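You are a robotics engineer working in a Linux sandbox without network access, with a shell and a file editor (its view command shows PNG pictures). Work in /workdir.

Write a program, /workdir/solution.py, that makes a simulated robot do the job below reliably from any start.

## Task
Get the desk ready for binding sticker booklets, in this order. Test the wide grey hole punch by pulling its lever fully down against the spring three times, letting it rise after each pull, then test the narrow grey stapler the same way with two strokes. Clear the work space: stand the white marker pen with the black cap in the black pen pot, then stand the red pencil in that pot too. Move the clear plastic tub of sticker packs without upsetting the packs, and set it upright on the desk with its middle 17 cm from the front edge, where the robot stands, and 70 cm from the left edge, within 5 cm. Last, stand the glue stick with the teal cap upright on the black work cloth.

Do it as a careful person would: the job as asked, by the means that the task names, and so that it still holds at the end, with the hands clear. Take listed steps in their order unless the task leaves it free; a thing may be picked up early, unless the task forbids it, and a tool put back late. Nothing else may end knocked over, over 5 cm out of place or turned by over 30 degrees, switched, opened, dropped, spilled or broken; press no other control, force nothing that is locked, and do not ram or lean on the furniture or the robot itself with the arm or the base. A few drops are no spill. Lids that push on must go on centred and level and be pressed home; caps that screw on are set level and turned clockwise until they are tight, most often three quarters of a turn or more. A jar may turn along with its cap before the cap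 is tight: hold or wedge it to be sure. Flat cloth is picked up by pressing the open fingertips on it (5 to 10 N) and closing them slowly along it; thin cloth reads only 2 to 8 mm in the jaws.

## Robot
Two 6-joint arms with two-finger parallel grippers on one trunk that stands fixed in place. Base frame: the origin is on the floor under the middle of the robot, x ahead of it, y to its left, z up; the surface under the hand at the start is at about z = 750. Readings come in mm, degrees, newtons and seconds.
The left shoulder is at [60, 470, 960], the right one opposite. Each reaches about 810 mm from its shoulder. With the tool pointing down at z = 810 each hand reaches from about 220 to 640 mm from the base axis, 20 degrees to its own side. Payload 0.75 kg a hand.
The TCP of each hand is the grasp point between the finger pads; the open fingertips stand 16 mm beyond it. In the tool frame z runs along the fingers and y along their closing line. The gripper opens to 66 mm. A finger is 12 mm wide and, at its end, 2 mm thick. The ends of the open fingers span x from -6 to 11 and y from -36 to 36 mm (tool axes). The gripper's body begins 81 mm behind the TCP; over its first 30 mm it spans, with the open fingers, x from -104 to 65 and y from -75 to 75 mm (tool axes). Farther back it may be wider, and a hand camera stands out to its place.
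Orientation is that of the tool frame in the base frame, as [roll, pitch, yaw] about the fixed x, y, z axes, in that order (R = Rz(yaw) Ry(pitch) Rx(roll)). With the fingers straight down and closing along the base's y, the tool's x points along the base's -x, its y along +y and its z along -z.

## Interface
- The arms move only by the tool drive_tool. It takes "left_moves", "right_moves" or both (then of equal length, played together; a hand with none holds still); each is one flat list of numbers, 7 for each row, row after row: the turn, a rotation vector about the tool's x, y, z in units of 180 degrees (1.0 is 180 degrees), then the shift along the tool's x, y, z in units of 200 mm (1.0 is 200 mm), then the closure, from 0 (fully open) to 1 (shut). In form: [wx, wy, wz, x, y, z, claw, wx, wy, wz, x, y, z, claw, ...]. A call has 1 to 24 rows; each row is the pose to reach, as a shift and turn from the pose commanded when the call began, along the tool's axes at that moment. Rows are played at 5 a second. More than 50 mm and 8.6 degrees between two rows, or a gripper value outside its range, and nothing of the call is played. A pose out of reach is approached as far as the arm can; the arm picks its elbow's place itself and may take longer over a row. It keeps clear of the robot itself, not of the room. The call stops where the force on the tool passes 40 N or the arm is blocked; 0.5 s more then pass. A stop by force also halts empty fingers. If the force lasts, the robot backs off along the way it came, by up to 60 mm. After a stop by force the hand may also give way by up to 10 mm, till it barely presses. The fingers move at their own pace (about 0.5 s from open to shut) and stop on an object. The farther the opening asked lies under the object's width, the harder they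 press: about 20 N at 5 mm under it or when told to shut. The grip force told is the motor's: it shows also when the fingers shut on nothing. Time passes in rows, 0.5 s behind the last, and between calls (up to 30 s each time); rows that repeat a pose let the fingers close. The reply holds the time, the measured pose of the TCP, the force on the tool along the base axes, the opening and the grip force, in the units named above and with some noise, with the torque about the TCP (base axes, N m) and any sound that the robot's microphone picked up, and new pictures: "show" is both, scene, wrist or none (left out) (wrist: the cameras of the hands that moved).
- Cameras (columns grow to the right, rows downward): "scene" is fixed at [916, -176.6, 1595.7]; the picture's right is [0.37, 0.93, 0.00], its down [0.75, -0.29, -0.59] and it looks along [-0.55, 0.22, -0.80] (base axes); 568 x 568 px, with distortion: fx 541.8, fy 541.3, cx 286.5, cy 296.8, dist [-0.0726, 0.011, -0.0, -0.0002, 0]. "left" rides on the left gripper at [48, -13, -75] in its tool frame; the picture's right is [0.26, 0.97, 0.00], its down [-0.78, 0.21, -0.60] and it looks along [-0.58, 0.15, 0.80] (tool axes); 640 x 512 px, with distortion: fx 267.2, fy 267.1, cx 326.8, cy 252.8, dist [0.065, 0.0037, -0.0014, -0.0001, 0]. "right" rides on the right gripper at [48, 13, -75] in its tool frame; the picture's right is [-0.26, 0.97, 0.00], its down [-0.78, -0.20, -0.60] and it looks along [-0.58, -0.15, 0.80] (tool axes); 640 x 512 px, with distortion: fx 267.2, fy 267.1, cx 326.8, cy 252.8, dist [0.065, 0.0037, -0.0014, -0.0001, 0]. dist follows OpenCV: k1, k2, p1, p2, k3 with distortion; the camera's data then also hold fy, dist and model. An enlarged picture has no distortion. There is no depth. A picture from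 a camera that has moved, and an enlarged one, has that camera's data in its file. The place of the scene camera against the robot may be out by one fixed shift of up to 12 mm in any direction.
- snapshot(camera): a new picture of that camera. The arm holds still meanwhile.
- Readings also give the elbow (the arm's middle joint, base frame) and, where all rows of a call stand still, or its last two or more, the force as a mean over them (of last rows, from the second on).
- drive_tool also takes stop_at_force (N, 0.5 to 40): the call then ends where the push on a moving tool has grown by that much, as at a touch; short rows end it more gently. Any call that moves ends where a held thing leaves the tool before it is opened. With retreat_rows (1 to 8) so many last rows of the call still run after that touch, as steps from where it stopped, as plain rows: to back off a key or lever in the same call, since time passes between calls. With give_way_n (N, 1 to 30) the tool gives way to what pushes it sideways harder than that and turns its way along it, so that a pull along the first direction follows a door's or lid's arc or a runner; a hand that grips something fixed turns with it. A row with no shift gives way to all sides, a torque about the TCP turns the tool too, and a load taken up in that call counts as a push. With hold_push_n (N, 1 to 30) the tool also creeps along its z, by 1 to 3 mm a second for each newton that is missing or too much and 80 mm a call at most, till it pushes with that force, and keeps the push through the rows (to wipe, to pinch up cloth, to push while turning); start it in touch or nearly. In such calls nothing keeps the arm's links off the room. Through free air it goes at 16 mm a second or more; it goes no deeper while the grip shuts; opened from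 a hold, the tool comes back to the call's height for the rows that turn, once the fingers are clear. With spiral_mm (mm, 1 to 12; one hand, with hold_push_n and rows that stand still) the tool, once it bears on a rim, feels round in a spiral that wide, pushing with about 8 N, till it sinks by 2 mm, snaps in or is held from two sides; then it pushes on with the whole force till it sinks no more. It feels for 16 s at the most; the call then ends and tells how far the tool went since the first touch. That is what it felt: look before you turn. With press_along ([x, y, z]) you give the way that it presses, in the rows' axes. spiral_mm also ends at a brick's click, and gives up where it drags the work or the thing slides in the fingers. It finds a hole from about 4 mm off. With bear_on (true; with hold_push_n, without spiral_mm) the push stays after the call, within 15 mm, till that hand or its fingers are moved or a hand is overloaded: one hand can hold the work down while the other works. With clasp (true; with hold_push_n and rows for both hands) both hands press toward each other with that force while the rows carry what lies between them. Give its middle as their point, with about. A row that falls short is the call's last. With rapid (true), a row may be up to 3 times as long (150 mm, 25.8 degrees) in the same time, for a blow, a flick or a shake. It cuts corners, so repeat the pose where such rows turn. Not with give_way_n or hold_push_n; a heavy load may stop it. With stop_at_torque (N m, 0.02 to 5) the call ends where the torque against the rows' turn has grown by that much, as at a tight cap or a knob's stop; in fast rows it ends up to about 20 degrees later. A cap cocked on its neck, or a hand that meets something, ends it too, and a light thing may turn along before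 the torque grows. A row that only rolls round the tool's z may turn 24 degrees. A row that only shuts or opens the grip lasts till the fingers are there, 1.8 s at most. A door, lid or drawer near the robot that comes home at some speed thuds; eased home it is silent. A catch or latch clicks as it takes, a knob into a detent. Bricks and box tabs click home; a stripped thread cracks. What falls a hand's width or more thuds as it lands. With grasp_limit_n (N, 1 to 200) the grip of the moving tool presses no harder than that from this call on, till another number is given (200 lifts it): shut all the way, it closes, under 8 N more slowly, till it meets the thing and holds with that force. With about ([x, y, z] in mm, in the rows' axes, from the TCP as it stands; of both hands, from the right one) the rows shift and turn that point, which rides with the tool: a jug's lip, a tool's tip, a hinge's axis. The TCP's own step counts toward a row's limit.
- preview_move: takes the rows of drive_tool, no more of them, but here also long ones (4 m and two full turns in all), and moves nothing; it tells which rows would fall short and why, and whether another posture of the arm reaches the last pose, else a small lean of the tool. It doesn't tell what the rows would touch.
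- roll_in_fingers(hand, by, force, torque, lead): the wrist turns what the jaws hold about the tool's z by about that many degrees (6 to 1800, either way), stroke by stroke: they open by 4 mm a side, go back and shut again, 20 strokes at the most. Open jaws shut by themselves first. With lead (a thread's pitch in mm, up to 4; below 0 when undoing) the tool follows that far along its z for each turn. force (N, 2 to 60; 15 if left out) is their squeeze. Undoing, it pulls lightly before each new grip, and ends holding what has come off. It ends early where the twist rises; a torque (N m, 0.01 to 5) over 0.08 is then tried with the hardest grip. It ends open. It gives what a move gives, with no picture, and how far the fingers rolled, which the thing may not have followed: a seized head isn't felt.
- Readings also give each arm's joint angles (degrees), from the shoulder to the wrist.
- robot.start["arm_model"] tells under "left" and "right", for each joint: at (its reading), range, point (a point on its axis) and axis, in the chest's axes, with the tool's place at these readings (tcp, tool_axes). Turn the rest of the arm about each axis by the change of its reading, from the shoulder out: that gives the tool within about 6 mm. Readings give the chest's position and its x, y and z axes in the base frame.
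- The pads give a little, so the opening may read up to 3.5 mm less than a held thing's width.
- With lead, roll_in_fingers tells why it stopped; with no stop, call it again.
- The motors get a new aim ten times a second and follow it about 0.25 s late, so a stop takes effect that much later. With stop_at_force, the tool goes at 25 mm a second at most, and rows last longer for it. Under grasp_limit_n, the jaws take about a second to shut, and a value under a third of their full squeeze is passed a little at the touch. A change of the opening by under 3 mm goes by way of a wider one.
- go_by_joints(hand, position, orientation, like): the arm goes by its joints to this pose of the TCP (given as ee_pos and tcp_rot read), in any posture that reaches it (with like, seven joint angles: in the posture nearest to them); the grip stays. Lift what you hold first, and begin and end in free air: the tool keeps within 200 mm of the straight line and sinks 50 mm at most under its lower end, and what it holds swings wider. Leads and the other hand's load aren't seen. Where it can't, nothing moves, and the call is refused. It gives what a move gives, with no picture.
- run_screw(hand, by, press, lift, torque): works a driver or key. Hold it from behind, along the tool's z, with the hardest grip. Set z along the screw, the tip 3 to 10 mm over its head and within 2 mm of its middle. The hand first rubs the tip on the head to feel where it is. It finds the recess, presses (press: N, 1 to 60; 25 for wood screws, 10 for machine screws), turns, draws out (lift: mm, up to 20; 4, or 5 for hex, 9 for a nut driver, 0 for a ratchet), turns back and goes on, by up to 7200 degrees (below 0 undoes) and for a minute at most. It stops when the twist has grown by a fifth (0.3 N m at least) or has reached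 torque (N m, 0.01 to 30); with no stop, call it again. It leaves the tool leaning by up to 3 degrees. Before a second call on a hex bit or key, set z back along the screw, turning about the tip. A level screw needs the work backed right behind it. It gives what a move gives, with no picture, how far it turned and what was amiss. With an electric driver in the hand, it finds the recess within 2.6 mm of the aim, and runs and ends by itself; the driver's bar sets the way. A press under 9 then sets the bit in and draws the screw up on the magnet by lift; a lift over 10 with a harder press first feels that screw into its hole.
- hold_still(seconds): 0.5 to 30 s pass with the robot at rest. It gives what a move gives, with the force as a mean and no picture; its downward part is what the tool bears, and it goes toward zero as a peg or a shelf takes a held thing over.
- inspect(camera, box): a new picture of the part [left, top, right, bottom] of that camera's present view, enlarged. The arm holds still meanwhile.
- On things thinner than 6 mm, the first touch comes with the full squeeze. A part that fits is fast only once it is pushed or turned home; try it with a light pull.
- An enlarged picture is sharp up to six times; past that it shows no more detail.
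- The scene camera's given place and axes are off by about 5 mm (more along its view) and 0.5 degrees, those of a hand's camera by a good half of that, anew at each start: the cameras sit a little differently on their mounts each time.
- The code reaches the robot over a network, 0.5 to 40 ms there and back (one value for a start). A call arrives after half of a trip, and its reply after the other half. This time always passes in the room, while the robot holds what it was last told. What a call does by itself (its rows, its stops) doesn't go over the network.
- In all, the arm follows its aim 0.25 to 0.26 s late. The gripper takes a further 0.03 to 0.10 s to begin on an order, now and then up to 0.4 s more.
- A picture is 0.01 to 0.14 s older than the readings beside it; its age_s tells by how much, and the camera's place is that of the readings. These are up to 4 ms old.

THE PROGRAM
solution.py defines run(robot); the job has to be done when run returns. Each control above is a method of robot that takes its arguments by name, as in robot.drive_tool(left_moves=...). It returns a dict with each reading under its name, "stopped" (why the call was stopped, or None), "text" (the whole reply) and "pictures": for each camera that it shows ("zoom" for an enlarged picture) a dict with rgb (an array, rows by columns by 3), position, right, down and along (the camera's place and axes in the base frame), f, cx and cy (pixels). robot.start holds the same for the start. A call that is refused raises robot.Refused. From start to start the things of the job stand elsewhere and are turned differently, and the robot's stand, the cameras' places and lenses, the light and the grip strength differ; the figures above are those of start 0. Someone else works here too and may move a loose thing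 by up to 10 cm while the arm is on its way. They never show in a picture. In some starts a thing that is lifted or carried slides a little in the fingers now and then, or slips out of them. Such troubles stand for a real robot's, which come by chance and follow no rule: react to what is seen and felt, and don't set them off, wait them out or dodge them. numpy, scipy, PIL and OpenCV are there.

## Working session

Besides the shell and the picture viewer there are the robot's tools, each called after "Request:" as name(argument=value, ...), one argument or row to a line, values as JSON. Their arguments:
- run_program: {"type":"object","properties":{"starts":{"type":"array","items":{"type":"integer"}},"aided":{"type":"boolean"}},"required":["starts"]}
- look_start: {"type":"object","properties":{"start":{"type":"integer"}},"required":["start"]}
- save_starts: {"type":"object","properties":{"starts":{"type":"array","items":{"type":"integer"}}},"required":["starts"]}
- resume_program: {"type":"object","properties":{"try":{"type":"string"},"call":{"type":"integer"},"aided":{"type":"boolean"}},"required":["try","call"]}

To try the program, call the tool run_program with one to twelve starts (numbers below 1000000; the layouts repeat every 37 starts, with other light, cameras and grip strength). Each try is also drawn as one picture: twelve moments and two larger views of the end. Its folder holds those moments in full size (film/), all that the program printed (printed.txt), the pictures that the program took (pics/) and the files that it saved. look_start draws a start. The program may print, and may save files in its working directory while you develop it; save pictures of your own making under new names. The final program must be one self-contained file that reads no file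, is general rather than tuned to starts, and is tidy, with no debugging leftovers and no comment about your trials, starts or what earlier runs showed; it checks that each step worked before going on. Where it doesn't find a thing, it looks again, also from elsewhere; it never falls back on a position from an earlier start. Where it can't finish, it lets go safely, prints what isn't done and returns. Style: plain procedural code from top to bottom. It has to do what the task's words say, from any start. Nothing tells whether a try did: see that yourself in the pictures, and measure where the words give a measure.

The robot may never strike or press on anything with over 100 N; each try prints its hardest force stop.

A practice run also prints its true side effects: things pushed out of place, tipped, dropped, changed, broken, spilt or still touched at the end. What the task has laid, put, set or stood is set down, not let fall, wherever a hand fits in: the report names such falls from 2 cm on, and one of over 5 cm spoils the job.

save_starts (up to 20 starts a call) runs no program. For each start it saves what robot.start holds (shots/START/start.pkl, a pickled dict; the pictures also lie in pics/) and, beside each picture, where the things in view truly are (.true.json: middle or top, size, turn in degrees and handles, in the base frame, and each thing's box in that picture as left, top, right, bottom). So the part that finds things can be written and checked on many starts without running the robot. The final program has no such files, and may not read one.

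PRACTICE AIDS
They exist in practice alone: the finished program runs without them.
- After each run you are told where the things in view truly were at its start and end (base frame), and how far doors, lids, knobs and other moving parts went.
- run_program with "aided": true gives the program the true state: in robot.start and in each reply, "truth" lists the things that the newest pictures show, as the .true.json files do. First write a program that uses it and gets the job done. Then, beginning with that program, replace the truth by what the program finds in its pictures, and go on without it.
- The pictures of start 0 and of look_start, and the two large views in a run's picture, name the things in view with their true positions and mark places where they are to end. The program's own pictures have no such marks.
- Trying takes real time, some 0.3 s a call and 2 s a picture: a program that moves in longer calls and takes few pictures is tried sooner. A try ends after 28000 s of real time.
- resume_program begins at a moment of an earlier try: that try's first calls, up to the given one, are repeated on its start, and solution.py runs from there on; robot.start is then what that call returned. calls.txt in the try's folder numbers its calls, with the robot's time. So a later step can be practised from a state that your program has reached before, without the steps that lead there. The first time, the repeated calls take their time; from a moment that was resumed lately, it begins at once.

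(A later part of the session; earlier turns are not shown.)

```bash
cd /workdir/dev; cat parts/55_survey* parts/60_levers*
```

```text
# -------------------------------------------------------------------------------------------------- survey

PARKED = {"left": frame((280, 625, 1050), pointing(35, 0, 0)), "right": frame((280, -625, 1050), pointing(-35, 0, 0))}
# Tool poses to look from: the position, then the fingers' azimuth, lean and roll.
LOOKOUTS = {
    "left": [((330, 470, 1040), (80, 55, 155)), ((520, 330, 1060), (0, 45, 165)), ((470, 60, 1040), (-45, 40, 155)),
             ((330, 330, 980), (-30, 10, 110)), ((340, 130, 1000), (-45, 20, 0)), ((330, 330, 980), (0, 0, 0)),
             ((380, 200, 1000), (0, 10, -100))],
    "right": [((350, -330, 980), (0, 0, -90)), ((400, -300, 1000), (10, 20, 0)), ((300, -200, 960), (50, 0, 0)),
              ((330, -120, 980), (45, 10, 100)), ((380, -150, 1030), (70, 55, 160)),
              ((480, -300, 1040), (20, 45, 150))]}
CORNER_LOOKOUTS = [((380, 200, 1000), (0, 10, -100)), ((330, 400, 1000), (10, 15, -80)),
                   ((300, 600, 1000), (20, 15, -80))]
ON_DESK = ["hole punch", "stapler", "marker", "pencil", "pen pot", "tub", "glue stick"]


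def park(job, *hands):
    for hand in hands:
        if np.linalg.norm(difference(true_pose(job, hand), PARKED[hand])[1]) > 30:
            travel(job, hand, PARKED[hand])


def look_round(job, rise=0):
    """A scene picture with the arms out of the way, and the pictures that the hands take on a round each."""
    job["keep_out"].append(UNSURVEYED)
    try:
        park(job, *SIDE)
        views = [look(job, "scene")]
        for hand in SIDE:
            open_fingers(job, hand)
            for position, orientation in LOOKOUTS[hand]:
                travel(job, hand, frame(position + rise * UP, pointing(*orientation)))
                views.append(look(job, hand))
            park(job, hand)
    finally:
        job["keep_out"].pop()
    return views


def find_tub_goal(job, views):
    """Where the tub is to stand, measured from the front left corner of the desk."""
    outward = [view for view in views if view["camera"] == "left" and view["eye"][1, 2] > 0.4]
    corner = best_fit(outward, KINDS["desk corner"], (150, 900), (200, 330)) if outward else None
    for position, orientation in CORNER_LOOKOUTS:
        if corner is None:
            travel(job, "left", frame(position, pointing(*orientation)))
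            corner = best_fit([look(job, "left")], KINDS["desk corner"], (150, 900), (200, 330))
    if corner is None:
        raise RuntimeError("the desk's edges were not found")
    return corner[:3, 3] + [170, -700, 0]


def survey(job):
    """Calibrate the arms and the cameras, find the things and measure the desk."""
    views = look_round(job)
    if not calibrate(job, views[0], views[1:]):
        views += look_round(job, 30)[1:]
        if not calibrate(job, views[0], views[1:]):
            raise RuntimeError("the cameras could not be calibrated")
    job["things"] = {}
    for name in ON_DESK:
        if not spot_anywhere(job, name, views):
            find_again(job, name)
    behind_tub = where(job, "tub") @ frame((0, -185, 0))
    job["keep_out"] = [(*behind_tub[:2, 3], heading(behind_tub[:2, 0]), 220, 100, 0, DESK + 110)]
    job["tub_goal"] = find_tub_goal(job, views)


def spot_anywhere(job, name, views):
    """Search the pictures of a round for a thing, going first by the scene picture and then by all of them."""
    return any(spot(job, name, views, rough_views, anywhere=True) for rough_views in (views[:1], views))


def find_again(job, name):
    if not spot_anywhere(job, name, look_round(job, 15)):
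        raise RuntimeError(f"the {name} was not found")


def nearest_hand(job, name):
    return min(SIDE, key=lambda hand: np.linalg.norm(shoulder(hand) - where(job, name)[:3, 3]))


def refresh(job):
    """Take the hands out of the way and note where the things stand now, as far as the scene camera shows them."""
    park(job, *SIDE)
    scene = look(job, "scene")
    for name in list(job["things"]):
        pose, fit = settle_on_desk([scene], KINDS[name], where(job, name))
        if fit < KINDS[name]["least"] or np.linalg.norm(pose[:3, 3] - where(job, name)[:3, 3]) > 10:
            spot(job, name, [view for view in [zoom(job, "scene", pose[:3, 3], 220)] if view is not None] or [scene])


def close_views(job, hand, point, radius):
    return [view for view in (look(job, hand), zoom(job, "scene", point, radius)) if view is not None]


def same_place(a, b, lengthwise=9.0):
    turn, shift = difference(a, b)
    return np.linalg.norm(shift / [lengthwise, 9, 9]) < 1 and np.linalg.norm(turn) < 7


def approach(job, name, plan, height):
    """Hover over a thing and look, until it lies where it was expected. Gives the hand and its pose at the thing."""
    for _ in range(6):
        before = where(job, name)
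        hand, pose = plan(job, name)
        park(job, OTHER[hand])
        open_fingers(job, hand)
        travel(job, hand, tool_at(hand, above(hand, pose, height)))
        if not spot(job, name, close_views(job, hand, before[:3, 3], 170)):
            find_again(job, name)
            continue
        if same_place(before, where(job, name)):
            return hand, where(job, name) @ np.linalg.inv(before) @ pose
    raise RuntimeError(f"the {name} does not stay in its place")


def last_look(job, name, hand):
    """Make sure, just before a thing is touched, that it is not to be seen somewhere else.

    The hand now hides a part of it, which leaves its place along its length less sure.
    """
    before = where(job, name)
    spot(job, name, close_views(job, hand, before[:3, 3], 170))
    TRACE("last look", name, difference(before, where(job, name)))
    if not same_place(before, where(job, name), lengthwise=18.0):
        raise RuntimeError(f"the {name} has been moved")
    note(job, name, before)


def room_at(job, hand, pose, opening, *ignored):
    """How far the hand stays from the desk (but for its fingers) and the things; very little if out of reach."""
    joints = reach_joints(hand, pose)
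    if joints is None:
        return -99.0
    balls = arm_balls(hand, joints, opening)
    return min(block_gaps(balls, blocks_but(job, *ignored)).min(), over_desk(balls[2 * len(FINGER_BALLS):]))


def ease(hand, pose):
    """How many degrees the joints stay from their limits and from a stretch at which friction reads as a push."""
    joints = solve_joints(hand, pose)
    return min((joints - JOINT_LOW).min(), (JOINT_HIGH - joints).min(), joints[2] - STRETCHED)


# -------------------------------------------------------------------------------------------------- levers

def plan_press(job, name):
    """A hand and its pose with the shut fingertips on the lever's handle."""
    handle, options = place(where(job, name), KINDS[name]["handle"]), []
    for hand in SIDE:
        away = handle - shoulder(hand)
        for lean in (0, 12, 24):
            for turn in (0, 90, 180, 270):
                axes = pointing(heading(away), lean, heading(away) - heading(where(job, name)[:2, 0]) + turn)
                pose = frame(handle - 16 * axes[:, 2], axes)
                room = min(room_at(job, hand, shifted(pose, rise * UP), 0, name) for rise in (-25, 40))
                cost = lean + np.linalg.norm(away) / 20 - 3 * (turn % 180 > 0)
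                options.append((min(room, 20) + min(ease(hand, pose), 30) / 2 - cost, room, hand, pose))
    _, room, hand, pose = max(options, key=lambda option: option[0])
    if room < 0:
        raise RuntimeError(f"no hand gets at the {name}")
    return hand, pose


def stroke(job, hand, touch, full):
    """Press a lever down until it goes no farther, and let it rise. True if it went its full way against a stop."""
    def depth():
        return touch[2, 3] - true_pose(job, hand)[2, 3]

    move(job, hand, shifted(touch, 6 * UP), within=2.0)
    stopped, at_stop = move(job, hand, shifted(touch, (1 - full) * UP), step=4.0, learn=False, push=11.0), False
    for _ in range(6):
        if stopped or at_stop or depth() > full + 9:
            break
        before, aim = depth(), solve_joints(hand, job[hand]["aim"])
        stopped = play(job, hand, [tool_at(hand, aim - 5.0 * yielding(hand, aim))] * 3)
        TRACE("press", depth(), bearing(job, hand), true_pose(job, hand)[:3, 3] - touch[:3, 3], job["reading"][hand + "_ft_force"], stopped)
        at_stop = depth() - before < 0.9 and bearing(job, hand) > 22
    reached = depth()
    let_up(job, hand, shifted(touch, 18 * UP))
    return (at_stop or bool(stopped)) and abs(reached - full) < 8


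def let_up(job, hand, goal):
    """Take the push off without a jerk, and rise to the goal."""
    play(job, hand, [tool_at(hand, read_joints(job, hand))] * 2)
    job[hand]["direction"] = np.zeros(6)
    move(job, hand, goal, step=8.0, learn=False)


def test_lever(job, name, strokes):
    """Work a lever until it has been fully down so many times in all."""
    counts = job["strokes"]
    if counts.setdefault(name, 0) < strokes:
        hand, touch = approach(job, name, plan_press, 70)
        move(job, hand, shifted(touch, 18 * UP))
        last_look(job, name, hand)
        set_fingers(job, hand, 0)
        while counts[name] < strokes and stroke(job, hand, touch, KINDS[name]["stroke"]):
            counts[name] += 1
        move(job, hand, tool_at(hand, above(hand, touch, 70)))
    if counts[name] < strokes:
        raise RuntimeError(f"the {name} did not go fully down")
```

```bash
cd /workdir/dev; cat parts/65_holding* parts/70_rods*
```

```text
# ------------------------------------------------------------------------------------ taking and letting go

def holds(job):
    """Whether the fingers still stand as far apart as the thing is wide. The tub may pry them open a little."""
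    grip = job["grip"]
    if grip is None:
        return False
    widest = grip["width"] + (11 if grip["name"] == "tub" else 4)
    return max(0.45, grip["width"] - 5) < opening_of(job, grip["hand"]) < widest


def check_grip(job, stopped=None):
    if not holds(job):
        raise RuntimeError(f"the {job['grip']['name']} is not in the fingers")
    if stopped:
        raise RuntimeError(f"the hand was stopped with the {job['grip']['name']}")


def take(job, name, hand, pose, width, opening, shape, clear):
    """Lower the fingers round a thing, from a height at which they clear it, and shut them.

    The thing's shape is a set of spheres in its own frame.
    """
    set_fingers(job, hand, opening)
    if move(job, hand, shifted(pose, clear * UP), within=1.5):
        raise RuntimeError(f"the hand was stopped over the {name}")
    last_look(job, name, hand)
    if move(job, hand, pose, step=4.0, learn=False) or true_pose(job, hand)[2, 3] - pose[2, 3] > 8:
        raise RuntimeError(f"the fingers did not get round the {name}")
    ease_off(job, hand)
    set_fingers(job, hand, 0)
    held = np.linalg.inv(true_pose(job, hand)) @ where(job, name)
    TRACE("take", name, difference(pose, true_pose(job, hand)), opening_of(job, hand), job["reading"][hand + "_ft_force"])
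    job["grip"] = {"name": name, "hand": hand, "width": width, "opening": opening, "held": held, "shape": shape,
                   "home": true_pose(job, hand)}
    del job["things"][name]
    check_grip(job)


def held_pose(job):
    return true_pose(job, job["grip"]["hand"]) @ job["grip"]["held"]


def load_of(job):
    return carry_balls(job["grip"]["held"], job["grip"]["shape"])


def carry(job, goal, within=None):
    travel(job, job["grip"]["hand"], goal, load_of(job), within)
    check_grip(job)


def lift(job, height):
    hand = job["grip"]["hand"]
    check_grip(job, move(job, hand, tool_at(hand, above(hand, true_pose(job, hand), height)), step=10.0))


def nearest_rest(name, pose):
    """The pose in which a thing would rest on the desk right under this one."""
    rest = min(KINDS[name]["rests"], key=lambda rest: abs(rest[2, 0] - pose[2, 0]))
    return frame((*pose[:2, 3], rest[2, 3]), rest[:3, :3] if stands(rest) else turn_z(heading(pose[:2, 0])))


def release(job, opening, away):
    """Open the fingers, note whether the thing is left in the pot or where on the desk, and draw the hand off."""
    grip = job["grip"]
    name, hand = grip["name"], grip["hand"]
    rest = nearest_rest(name, held_pose(job))
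    if name in job["before"] and np.linalg.norm((rest - where(job, "pen pot"))[:2, 3]) < POT_RADIUS + 12:
        job["potted"].add(name)
    else:
        note(job, name, rest)
    job["grip"], job[hand]["weight"] = None, 0.0
    set_fingers(job, hand, opening)
    move(job, hand, shifted(true_pose(job, hand), away), step=10.0, learn=False)


def set_down(job, pose):
    """Lower the held thing to the tool pose at which it rests on the desk, and let go."""
    grip = job["grip"]
    hand = grip["hand"]
    touch_down(job, hand, pose)
    job[hand]["weight"] = 0.0
    if bearing(job, hand) < TOUCH - 4:
        move(job, hand, shifted(pose, -0.5 * UP), step=3.0, learn=False, push=2.0)
        ease_off(job, hand)
    TRACE("down", difference(pose, true_pose(job, hand)), job["reading"][hand + "_ft_force"])
    TRUE(job, "sticker tub", "glue stick")
    set_fingers(job, hand, grip["width"] + 5)
    release(job, grip["opening"], 30 * (UP - pose[:3, 2]))


def let_go(job):
    """Put down what is held, open the fingers and take the hands out of the way."""
    grip = job["grip"]
    if holds(job):
        if grip["name"] == "tub":
            rest = nearest_rest("tub", held_pose(job)) @ np.linalg.inv(grip["held"])
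        else:
            rest = grip["home"]
            carry(job, shifted(rest, 25 * UP), within=2.0)
        set_down(job, rest)
    elif grip is not None:
        release(job, grip["opening"], 50 * UP)
    park(job, *SIDE)


# ---------------------------------------------------------------------------------------------- lying rods

# A rod is taken near one end with the hand leaning along it, so that a turn of the wrist can stand it up.
END_GRIPS = [(55, 0), (50, 0), (45, 0), (40, 0), (35, 0), (30, 0), (25, 0), (35, 180), (30, 180), (25, 180)]
MIDDLE_GRIPS = [(0, 0), (0, 180), (15, 0), (15, 180), (30, 0), (30, 180)]
FINGER_CORNERS, PINCH = {0: (11, 0, 16), 180: (-6, 0, 16)}, (2, 0, 12)


def rod_opening(name):
    return 2 * KINDS[name]["radius"] + 20


def rod_grip(name, rod, along, end, lean, roll, cant=0):
    """The tool pose with the fingertips' lower corners on the desk beside a spot of the rod.

    The hand leans along the rod toward the given end, and may be canted to one side.
    """
    canted = Rotation.from_rotvec(cant * rod[:3, 0], degrees=True).as_matrix()
    axes = canted @ pointing(heading(-end * rod[:2, 0]), lean, roll)
    corner = np.r_[place(rod, [along, 0, 0])[:2], DESK + KINDS[name]["tip_height"]]
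    return frame(corner - axes @ FINGER_CORNERS[roll], axes)


def grip_room(job, name, hand, pose):
    return min(room_at(job, hand, shifted(pose, rise * UP), rod_opening(name), name) for rise in (0, 50))


def best_end_grip(job, name, hand, rod, bound_for):
    """The worth and the tool pose of the best grip at an end of the rod, or None.

    The grip must also let the hand hold the rod upright with its lower tip at the point that it is bound for.
    """
    kind, options = KINDS[name], []
    for (end, inset), (lean, roll) in product(kind["insets"].items(), END_GRIPS):
        pose = rod_grip(name, rod, end * (kind["length"] / 2 - inset), end, lean, roll)
        upright = frame(bound_for + (kind["length"] - inset) * UP,
                        pointing(heading(bound_for - shoulder(hand)), 90 - lean, 180))
        spare = solve_joints(hand, upright @ frame((0, 0, -16)))[2] - 36
        room = grip_room(job, name, hand, pose) if spare > 0 else 0
        if room > 3:
            worth = min(lean, kind["best_lean"]) + min(room, 8) + min(ease(hand, pose), 12) + min(spare, 24) / 2
            options.append((worth - inset, pose))
    return max(options, key=lambda option: option[0], default=None)


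def plan_relay(job, name, taker, bound_for):
    """A grip near the rod's middle, and a tool pose that lays it where the taker can get it by an end; or None."""
    rod, grips = where(job, name), []
    for hand, along, end, (lean, roll), cant in product(SIDE, (0, -0.3, 0.3), (1, -1), MIDDLE_GRIPS, (0, -15, 15)):
        pose = rod_grip(name, rod, along * KINDS[name]["length"], end, lean, roll, cant)
        room = grip_room(job, name, hand, pose)
        if room > 0:
            cost = lean + 20 * abs(along) + 0.6 * abs(cant) - min(room, 15) - min(ease(hand, pose), 10)
            grips.append((cost, hand, pose))
    places = [frame((x, y, rod[2, 3]), turn_z(yaw)) for x in range(280, 520, 30) for y in range(-560, 561, 40)
              for yaw in range(0, 360, 30)]
    places.sort(key=lambda new: np.linalg.norm(new[:3, 3] - rod[:3, 3]) + angle_between(new[:3, 0], rod[:3, 0]) / 2)
    for new in places if grips else []:
        if block_gaps(carry_balls(new, rod_shape(name)), blocks_but(job, name)).min() < 25:
            continue
        grip = best_end_grip(job, name, taker, new, bound_for)
        if grip is not None and grip[0] > KINDS[name]["good_grip"] + 4:
            for _, hand, pose in sorted(grips, key=lambda option: option[0]):
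                if grip_room(job, name, hand, new @ np.linalg.inv(rod) @ pose) > 8:
                    return hand, pose, new @ np.linalg.inv(rod) @ pose
    return None


def rod_shape(name):
    half, radius = KINDS[name]["length"] / 2, KINDS[name]["radius"]
    return rod_balls([radius - half, 0, 0], [half - radius, 0, 0], radius + 1)


def take_rod(job, name, hand, pose):
    width = 2 * KINDS[name]["radius"]
    take(job, name, hand, pose, width, rod_opening(name), rod_shape(name), clear=width + 6)
    held = job["grip"]["held"]
    along = unit(held[:3, 0] * [1, 0, 1])
    job["grip"]["held"] = frame(held[:3, 3] * [1, 0, 1], np.c_[along, [0, 1, 0], np.cross(along, [0, 1, 0])])
    lift(job, 40)


def take_by_end(job, name, taker, bound_for):
    """Pick a lying rod up by an end; where it lies awkwardly, lay it somewhere better first."""
    def plan(job, name):
        grip = best_end_grip(job, name, taker, where(job, name), bound_for)
        awkward = grip is None or grip[0] < KINDS[name]["good_grip"] and not relaid
        job["relay"] = plan_relay(job, name, taker, bound_for) if awkward else None
        if job["relay"] is None and grip is None:
            raise RuntimeError(f"no hand gets at the {name}")
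        return (taker, grip[1]) if job["relay"] is None else job["relay"][:2]

    for relaid in (False, True, True):
        hand, pose = approach(job, name, plan, 55)
        end = np.sign(place(np.linalg.inv(where(job, name)), place(pose, PINCH))[0])
        take_rod(job, name, hand, pose)
        if job["relay"] is None:
            job["held_end"][name] = end
            return
        carry(job, shifted(job["relay"][2], 25 * UP), within=2.0)
        set_down(job, shifted(job["relay"][2], 1.5 * UP))
    raise RuntimeError(f"the {name} could not be taken by an end")


def tip_in_tool(job):
    """The frame at the free tip of the held rod, with its z up the rod, in the tool's frame."""
    name = job["grip"]["name"]
    end = job["held_end"][name]
    return job["grip"]["held"] @ frame((-end * KINDS[name]["length"] / 2, 0, 0), turn_y(90 * end))


def upright_over(job, tip, azimuth):
    """The tool pose that holds the rod upright with its tip here and the fingers pointing toward the azimuth."""
    tool = np.linalg.inv(tip_in_tool(job))
    return frame(tip, turn_z(azimuth - heading(tool[:2, 2]))) @ tool


def measure_held(job, views):
    """Fit the held rod, which may have swung or slid between the pads, to the pictures. True if they show it."""
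    grip, kind = job["grip"], KINDS[job["grip"]["name"]]
    tool, look_of = true_pose(job, grip["hand"]), kind.get("held_look", kind["look"])
    pinch, expected = frame(place(tool, PINCH), tool[:3, :3]), held_pose(job)

    def worth(poses):
        held = np.linalg.inv(pinch) @ poses
        moved = (np.linalg.inv(poses) @ pinch - np.linalg.inv(expected) @ pinch)[:, :3, 3]
        swung = np.linalg.norm(poses[:, :3, 0] - expected[:3, 0], axis=1)
        strain = np.c_[held[:, 1, 3] / 2, held[:, 1, 0] / 0.025, moved[:, 0] / 5, np.hypot(*moved[:, 1:].T) / 2.5,
                       swung / 0.12]
        return (2 * likeness(views, look_of, poses) + 3 * sharpness(views, kind["flanks"], poses)
                - 0.06 * np.log1p(strain ** 2).sum(1))

    guesses = np.array([pinch @ frame(axes=turn_y(swing)) @ np.linalg.inv(pinch) @ expected @ frame((slide, 0, 0))
                        for swing in np.arange(-40, 40, 1.0) for slide in range(-20, 21, 5)])
    starts = expected, guesses[worth(guesses).argmax()], guesses[likeness(views, look_of, guesses).argmax()]
    rod, _ = max((refine(worth, start, (1, 1, 0, 2, 2, 2), 9) for start in starts), key=lambda found: found[1])
    seen = likeness(views, look_of, rod[None])[0] > 0.1 and sharpness(views, kind["flanks"], rod[None])[0] > 0.48
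    TRACE("held", seen, likeness(views, look_of, rod[None]) * 10, sharpness(views, kind["flanks"], rod[None]) * 10, difference(expected, rod), "tip", (rod @ np.linalg.inv(grip["held"]) @ tip_in_tool(job))[:3, 3], "axis", rod[:2, 0] * 57.3)
    if seen:
        grip["held"] = np.linalg.inv(tool) @ rod
    return seen


# ------------------------------------------------------------------------------------------------- pen pot

POT_RADIUS, POT_FLOOR, POT_RIM, OVER_POT = 37.0, 4.0, 98.0, 195.0
# The thin pens lean on the rim: colour, radius, length, end of the colour, distance of foot and top from the middle.
POT_PENS = [("yellow", 4, 172, 148, 22, 42), ("blue", 5.5, 142, 128, 19, 37), ("red", 5.5, 142, 128, 19, 37),
            ("green", 4, 172, 148, 22, 42), ("dark", 5.5, 142, 128, 19, 37)]
# The upper part of a standing marker, from its top down: with a red plug, with a black plug or with a black cap.
MARKER_TOPS = {
    "red": [("red", 1.0, sleeve(0, 5, 6, 3)), ("red", -0.7, sleeve(-4, 10, 14, 3)),
            ("light", 0.4, sleeve(12, 40, 5, 3))],
    1: [("dark", 0.6, sleeve(0, 6, 6, 3)), ("dark", -0.4, sleeve(-4, 10, 14, 3)), ("light", 0.6, sleeve(10, 45, 6, 4)),
        ("light", -0.4, sleeve(10, 45, 14, 4))],
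    -1: [("dark", 1.0, sleeve(2, 48, 6)), ("dark", -0.7, sleeve(-4, 40, 14)), ("light", 0.3, sleeve(54, 75, 5, 3))]}
PENCIL_TOP = [("red", 1.0, sleeve(0, 52, 2, 4)), ("red", -0.7, sleeve(0, 52, 8, 4))]


def watch_pot(job, hand):
    """Bring a hand to where its camera sees the pot and the air over it from the side."""
    pot = where(job, "pen pot")[:3, 3]
    away = (pot - shoulder(hand)) * [1, 1, 0]
    x, y, _ = shoulder(hand) + unit(away) * min(np.linalg.norm(away) - 360, 640)
    travel(job, hand, frame((x, y, DESK + 290), pointing(heading(away), 42, 0)))
    open_fingers(job, hand)
    look(job, hand)


def pot_views(job, watcher, top):
    """Enlarged pictures of the pot, up to this height, from the scene camera and from the watching hand."""
    middle = np.r_[where(job, "pen pot")[:2, 3], (DESK + top) / 2]
    views = [zoom(job, camera, middle, (top - DESK) / 2 + 45) for camera in ("scene", watcher)]
    return [view for view in views if view is not None]


def novelty(job, name, views, look_of, poses):
    """How much better the pictures show a look in the pot than those taken before the named rod went in."""
    earlier, pot = job["before"][name]
    back = frame(pot - where(job, "pen pot")[:3, 3])
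    return likeness(views, look_of, poses) - likeness(earlier, look_of, back @ poses).clip(0)


def rising(foot, through):
    """The frame at a point of a rod, with its x up the rod."""
    return frame(through, turn_z(heading(through - foot)) @ turn_y(angle_between(through - foot, UP) - 90))


def pot_spots(job, height, radius, step=3):
    spots = [(x, y, height) for x in range(-33, 34, step) for y in range(-33, 34, step) if np.hypot(x, y) < radius]
    return where(job, "pen pot")[:3, 3] + spots


def marker_top(job, views, shown, others):
    """The pose (x down the marker, from its top) at which a marker is shown standing in the pot, and its fit."""
    def worth(poses):
        slant = np.degrees(np.hypot(poses[:, 0, 0], poses[:, 1, 0]))
        return shown(poses) + 2 * sharpness(views, flanks(2, 75, 8.5), poses) - 0.03 * np.log1p(slant ** 2)

    poses = np.array([frame(top, turn_y(90)) for top in pot_spots(job, 139, 35)
                      if all(np.linalg.norm((top - other[:3, 3])[:2]) > 15 for other in others)])
    top, _ = refine(shown, poses[shown(poses).argmax()], (3, 3, 0, 2, 2, 1), 4)
    poses = np.array([rising(foot, top[:3, 3]) @ frame(axes=turn_y(180)) for foot in pot_spots(job, POT_FLOOR, 30)])
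    top, _ = refine(worth, poses[worth(poses).argmax()], (1.5, 1.5, 0, 1.5, 1.5, 1), 6)
    return top, shown(top[None])[0]


def pen_in_pot(job, views, pen, others):
    """Spheres along a pen that leans in the pot, and its fit. A place that the other things leave free is preferred."""
    colour, radius, length, end, foot, top = pen
    leaning = frame((foot, 0, POT_FLOOR), turn_y(np.degrees(np.arcsin((top - foot) / length)) - 90))
    poses = np.array([where(job, "pen pot") @ frame(axes=turn_z(azimuth)) @ leaning for azimuth in range(0, 360, 3)])
    fits = likeness(views, [(colour, 1.0, sleeve(40, end - 2, radius / 2)),
                            (colour, -0.5, sleeve(40, end - 2, 2 * radius)),
                            (colour, 0.3, sleeve(end - 10, end - 2, radius / 2, 2)),
                            (colour, -0.3, sleeve(end + 4, end + 14, radius / 2, 2))], poses)
    gaps = [min([ball_gap(carry_balls(pose, np.array([[100, 0, 0, radius]])), other) for other in others], default=0)
            for pose in poses]
    best = np.argmax(fits + 0.8 * ramp(np.array(gaps), 0, 22))
    TRACE("pen", colour, best * 3, round(float(fits[best]), 2))
    return carry_balls(poses[best], rod_balls([0, 0, 0], [length - radius, 0, 0], radius)), fits[best]


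def pot_contents(job, views):
    """Spheres along each thing that stands in the pot, measured from the middle of the pot.

    A pen that does not show clearly is given more room, and the place at which it was last seen is kept as well.
    """
    pot, contents, kept, tops = np.r_[where(job, "pen pot")[:3, 3], 0], {}, {}, []
    markers = {"red marker": partial(likeness, views, MARKER_TOPS["red"])}
    if "marker" in job["potted"]:
        markers["marker"] = partial(novelty, job, "marker", views, MARKER_TOPS[job["held_end"]["marker"]])
    for name, shown in markers.items():
        top, fit = marker_top(job, views, shown, tops)
        TRACE("top", name, top[:3, 3] - pot[:3], top[:3, 0] * 57.3, round(float(fit), 2))
        if fit > 0.15:
            tops.append(top)
            contents[name] = carry_balls(top, rod_balls([7, 0, 0], [126, 0, 0], 9.0))
    for pen in POT_PENS:
        name, (balls, fit) = pen[0] + " pen", pen_in_pot(job, views, pen, contents.values())
        if fit < 0.5 and name in job["contents"]:
            kept[name + " before"] = job["contents"][name]
        contents[name] = balls + [0, 0, 0, 2.0] * (balls[:, 2:3] > DESK + 50) * (fit < 0.5)
    return {**kept, **{name: balls - pot for name, balls in contents.items()}}


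def study_pot(job, watcher):
    """Find the pot and what stands in it, with the other hand out of the way. Gives the pictures."""
    park(job, OTHER[watcher])
    for _ in range(3):
        watch_pot(job, watcher)
        before, views = where(job, "pen pot")[:3, 3], pot_views(job, watcher, DESK + 180)
        if not spot(job, "pen pot", views):
            find_again(job, "pen pot")
        elif np.linalg.norm(where(job, "pen pot")[:3, 3] - before) < 30:
            job["contents"] = pot_contents(job, views)
            return views
    raise RuntimeError("the pen pot does not stay in its place")


def pencil_in_pot(job, views):
    """Whether a thin red rod that was not there before rises out of the pot."""
    shown = partial(novelty, job, "pencil", views, PENCIL_TOP)
    feet, rims = pot_spots(job, POT_FLOOR, 35, 11), pot_spots(job, POT_RIM, 35)
    poses = np.array([rising(foot, rim) for foot in feet for rim in rims])
    _, fit = refine(shown, poses[shown(poses).argmax()], (2, 2, 0, 1, 1, 0), 4)
    TRACE("pencil top", round(float(fit), 2))
    return fit > 0.3


def free_spots(contents, radius, floor):
    """A few of the spots in the pot at which an upright rod reaches down this far most freely, with their gaps."""
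    spots = np.array([[x, y, 0] for x in np.arange(-33, 33, 1.5) for y in np.arange(-33, 33, 1.5)])
    beside = contents[contents[:, 2] > floor - 4]
    widths = beside[:, 3] + 2 * (beside[:, 2] > 115)
    gaps = (np.linalg.norm(spots[:, None, :2] - beside[:, :2], axis=-1) - widths).min(1)
    gaps, chosen = np.minimum(gaps, POT_RADIUS - np.linalg.norm(spots, axis=1)) - radius, []
    for _ in range(12):
        chosen.append((spots[gaps.argmax()], gaps.max()))
        gaps[np.linalg.norm(spots - chosen[-1][0], axis=1) < 2.5] = -99
    return chosen


def plan_entry(job, refused):
    """Where in the pot to stand the held rod, how low to let go and where the fingers point, so as to touch nothing."""
    grip, pot = job["grip"], where(job, "pen pot")[:3, 3]
    hand, width, options = grip["hand"], grip["width"], []
    rim = np.c_[outline(0, 0, POT_RADIUS + 3, 97), np.full(48, 3)]
    contents = np.concatenate([rim, *job["contents"].values(), *refused])
    tall = contents[contents[:, 2] > 90]
    tall[:, 3] += 3 * (tall[:, 2] > 150)
    entries = [(*free, drop) for drop in (4, 9, 15) for free in free_spots(contents, width / 2, POT_FLOOR + drop)]
    hand_balls = np.r_[finger_balls(width), finger_balls(width + 6), HAND_BALLS]
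    for azimuth in range(-180, 180, 6):
        low, high = (upright_over(job, pot + height * UP, azimuth) for height in (POT_FLOOR, OVER_POT))
        room = min(room_at(job, hand, pose, width, "pen pot") for pose in (low, high))
        if room > 5 and straight_way(hand, [high, low]):
            fingers = carry_balls(shifted(low, -pot), hand_balls)
            comfort = min(ease(hand, low), ease(hand, high), 20) / 3 + min(room, 25) / 5
            for entry, gap, drop in entries:
                finger_gap = ball_gap(fingers + [*entry[:2], drop, 0], tall)
                by_wall = np.linalg.norm(entry) / 8 * (grip["name"] == "pencil")
                worth = 2 * min(gap, 4) + min(gap, 9) / 2 + min(finger_gap, 7) + comfort - drop / 4 + by_wall
                options.append((worth, entry, POT_FLOOR + drop, azimuth))
    if not options:
        raise RuntimeError("the hand cannot get over the pen pot")
    TRACE("entry", max(options, key=lambda option: option[0]), len(options))
    return max(options, key=lambda option: option[0])[1:]


def tip_pose(job):
    return true_pose(job, job["grip"]["hand"]) @ tip_in_tool(job)


def line_up(job, watcher, refused):
    """Hold the rod upright over the freest spot of the pot. Gives that spot, how low to let go, and the azimuth."""
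    length = KINDS[job["grip"]["name"]]["length"]
    for _ in range(5):
        before = where(job, "pen pot")[:3, 3]
        entry, floor, azimuth = plan_entry(job, refused)
        carry(job, upright_over(job, before + entry + OVER_POT * UP, azimuth))
        views = pot_views(job, watcher, DESK + OVER_POT + length)
        if not spot(job, "pen pot", views):
            raise RuntimeError("the pen pot is not where it was")
        if not measure_held(job, views):
            raise RuntimeError("the held rod is not to be seen")
        if np.linalg.norm(where(job, "pen pot")[:3, 3] - before) > 12:
            watch_pot(job, watcher)
            job["contents"] = pot_contents(job, pot_views(job, watcher, DESK + 180))
        elif angle_between(tip_pose(job)[:3, 2], UP) < 8:
            return entry, floor, azimuth
    raise RuntimeError("the rod could not be lined up over the pen pot")


def pot_undisturbed(job, views):
    """Whether the pictures show the pot standing squarely in its place."""
    kind, pot = KINDS["pen pot"], where(job, "pen pot")
    TRACE("pot", likeness(views, kind["look"], pot[None]) * 10, settle_on_desk(views, kind, pot)[0][:3, 3] - pot[:3, 3])
    return (likeness(views, kind["look"], pot[None])[0] > kind["least"]
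            and np.linalg.norm(settle_on_desk(views, kind, pot)[0][:3, 3] - pot[:3, 3]) < 6)


def lower_into_pot(job, watcher, entry, floor, azimuth):
    """Lower the rod in stages, looking at it and the pot after each. True if its tip has got down into the pot.

    A rod that cannot stand by itself ends up leaning outward, so that it will rest on the near side of the rim.
    """
    name, hand, pot = job["grip"]["name"], job["grip"]["hand"], where(job, "pen pot")[:3, 3]
    for height in (153, 126, POT_RIM):
        goal = pot + entry + height * UP
        stopped = move(job, hand, upright_over(job, goal, azimuth), within=1.5, step=6.0)
        check_grip(job)
        views = pot_views(job, watcher, goal[2] + KINDS[name]["length"])
        astray = measure_held(job, views) and (np.linalg.norm(tip_pose(job)[:3, 3] - goal) > 12
                                               or angle_between(tip_pose(job)[:3, 2], UP) > 12)
        TRACE("at", tip_pose(job)[:3, 3] - goal, job["reading"][hand + "_ft_force"])
        TRUE(job)
        if stopped or astray or not pot_undisturbed(job, views):
            return False
    for height in (70, 44):
        move(job, hand, upright_over(job, pot + entry + height * UP, azimuth), step=5.0)
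        TRACE("stage", tip_pose(job)[:3, 3] - pot - entry, job["reading"][hand + "_ft_force"])
        if tip_pose(job)[2, 3] > DESK + height + 10:
            return False
    foot = pot + entry + floor * UP
    outward = frame(foot) @ twist(np.r_[np.cross(UP, unit(entry)) * KINDS[name]["pot_lean"], 0, 0, 0]) @ frame(-foot)
    move(job, hand, outward @ upright_over(job, foot, azimuth), step=5.0, learn=False)
    check_grip(job)
    TRACE("bottom", tip_pose(job)[:3, 3] - pot - entry, job["reading"][hand + "_ft_force"])
    TRUE(job)
    return tip_pose(job)[2, 3] < DESK + POT_FLOOR + 25


def insert(job, watcher):
    grip, refused = job["grip"], []
    hand = grip["hand"]
    for _ in range(4):
        entry, floor, azimuth = line_up(job, watcher, refused)
        if lower_into_pot(job, watcher, entry, floor, azimuth):
            release(job, grip["width"] + 6, -50 * true_pose(job, hand)[:3, 2] + 15 * UP)
            return
        refused.append(np.array([[*entry[:2], 100, 2]]))
        move(job, hand, shifted(true_pose(job, hand), (DESK + OVER_POT - tip_pose(job)[2, 3]) * UP), step=10.0)
        views = pot_views(job, watcher, DESK + 180)
        if spot(job, "pen pot", views):
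            job["contents"] = pot_contents(job, views)
    raise RuntimeError(f"the {grip['name']} does not go down into the pot")


def is_potted(job, name, watcher):
    """Whether a rod that has left the fingers over the pot stands in it. If pens hide it, the desk is searched."""
    views = study_pot(job, watcher)
    TRUE(job)
    if pencil_in_pot(job, views) if name == "pencil" else name in job["contents"]:
        return True
    if spot_anywhere(job, name, look_round(job, 15)):
        job["potted"].remove(name)
        return False
    print(f"The {name} does not show in the pot, but it went in there and is nowhere on the desk.")
    return True


def stand_in_pot(job, name):
    hand = nearest_hand(job, "pen pot")
    watcher = OTHER[hand]
    if name in job["potted"] and is_potted(job, name, watcher):
        return
    job["before"][name] = study_pot(job, watcher), where(job, "pen pot")[:3, 3]
    take_by_end(job, name, hand, where(job, "pen pot")[:3, 3] + OVER_POT * UP)
    TRUE(job)
    watch_pot(job, watcher)
    insert(job, watcher)
    if not is_potted(job, name, watcher):
        raise RuntimeError(f"the {name} is not in the pot")
```

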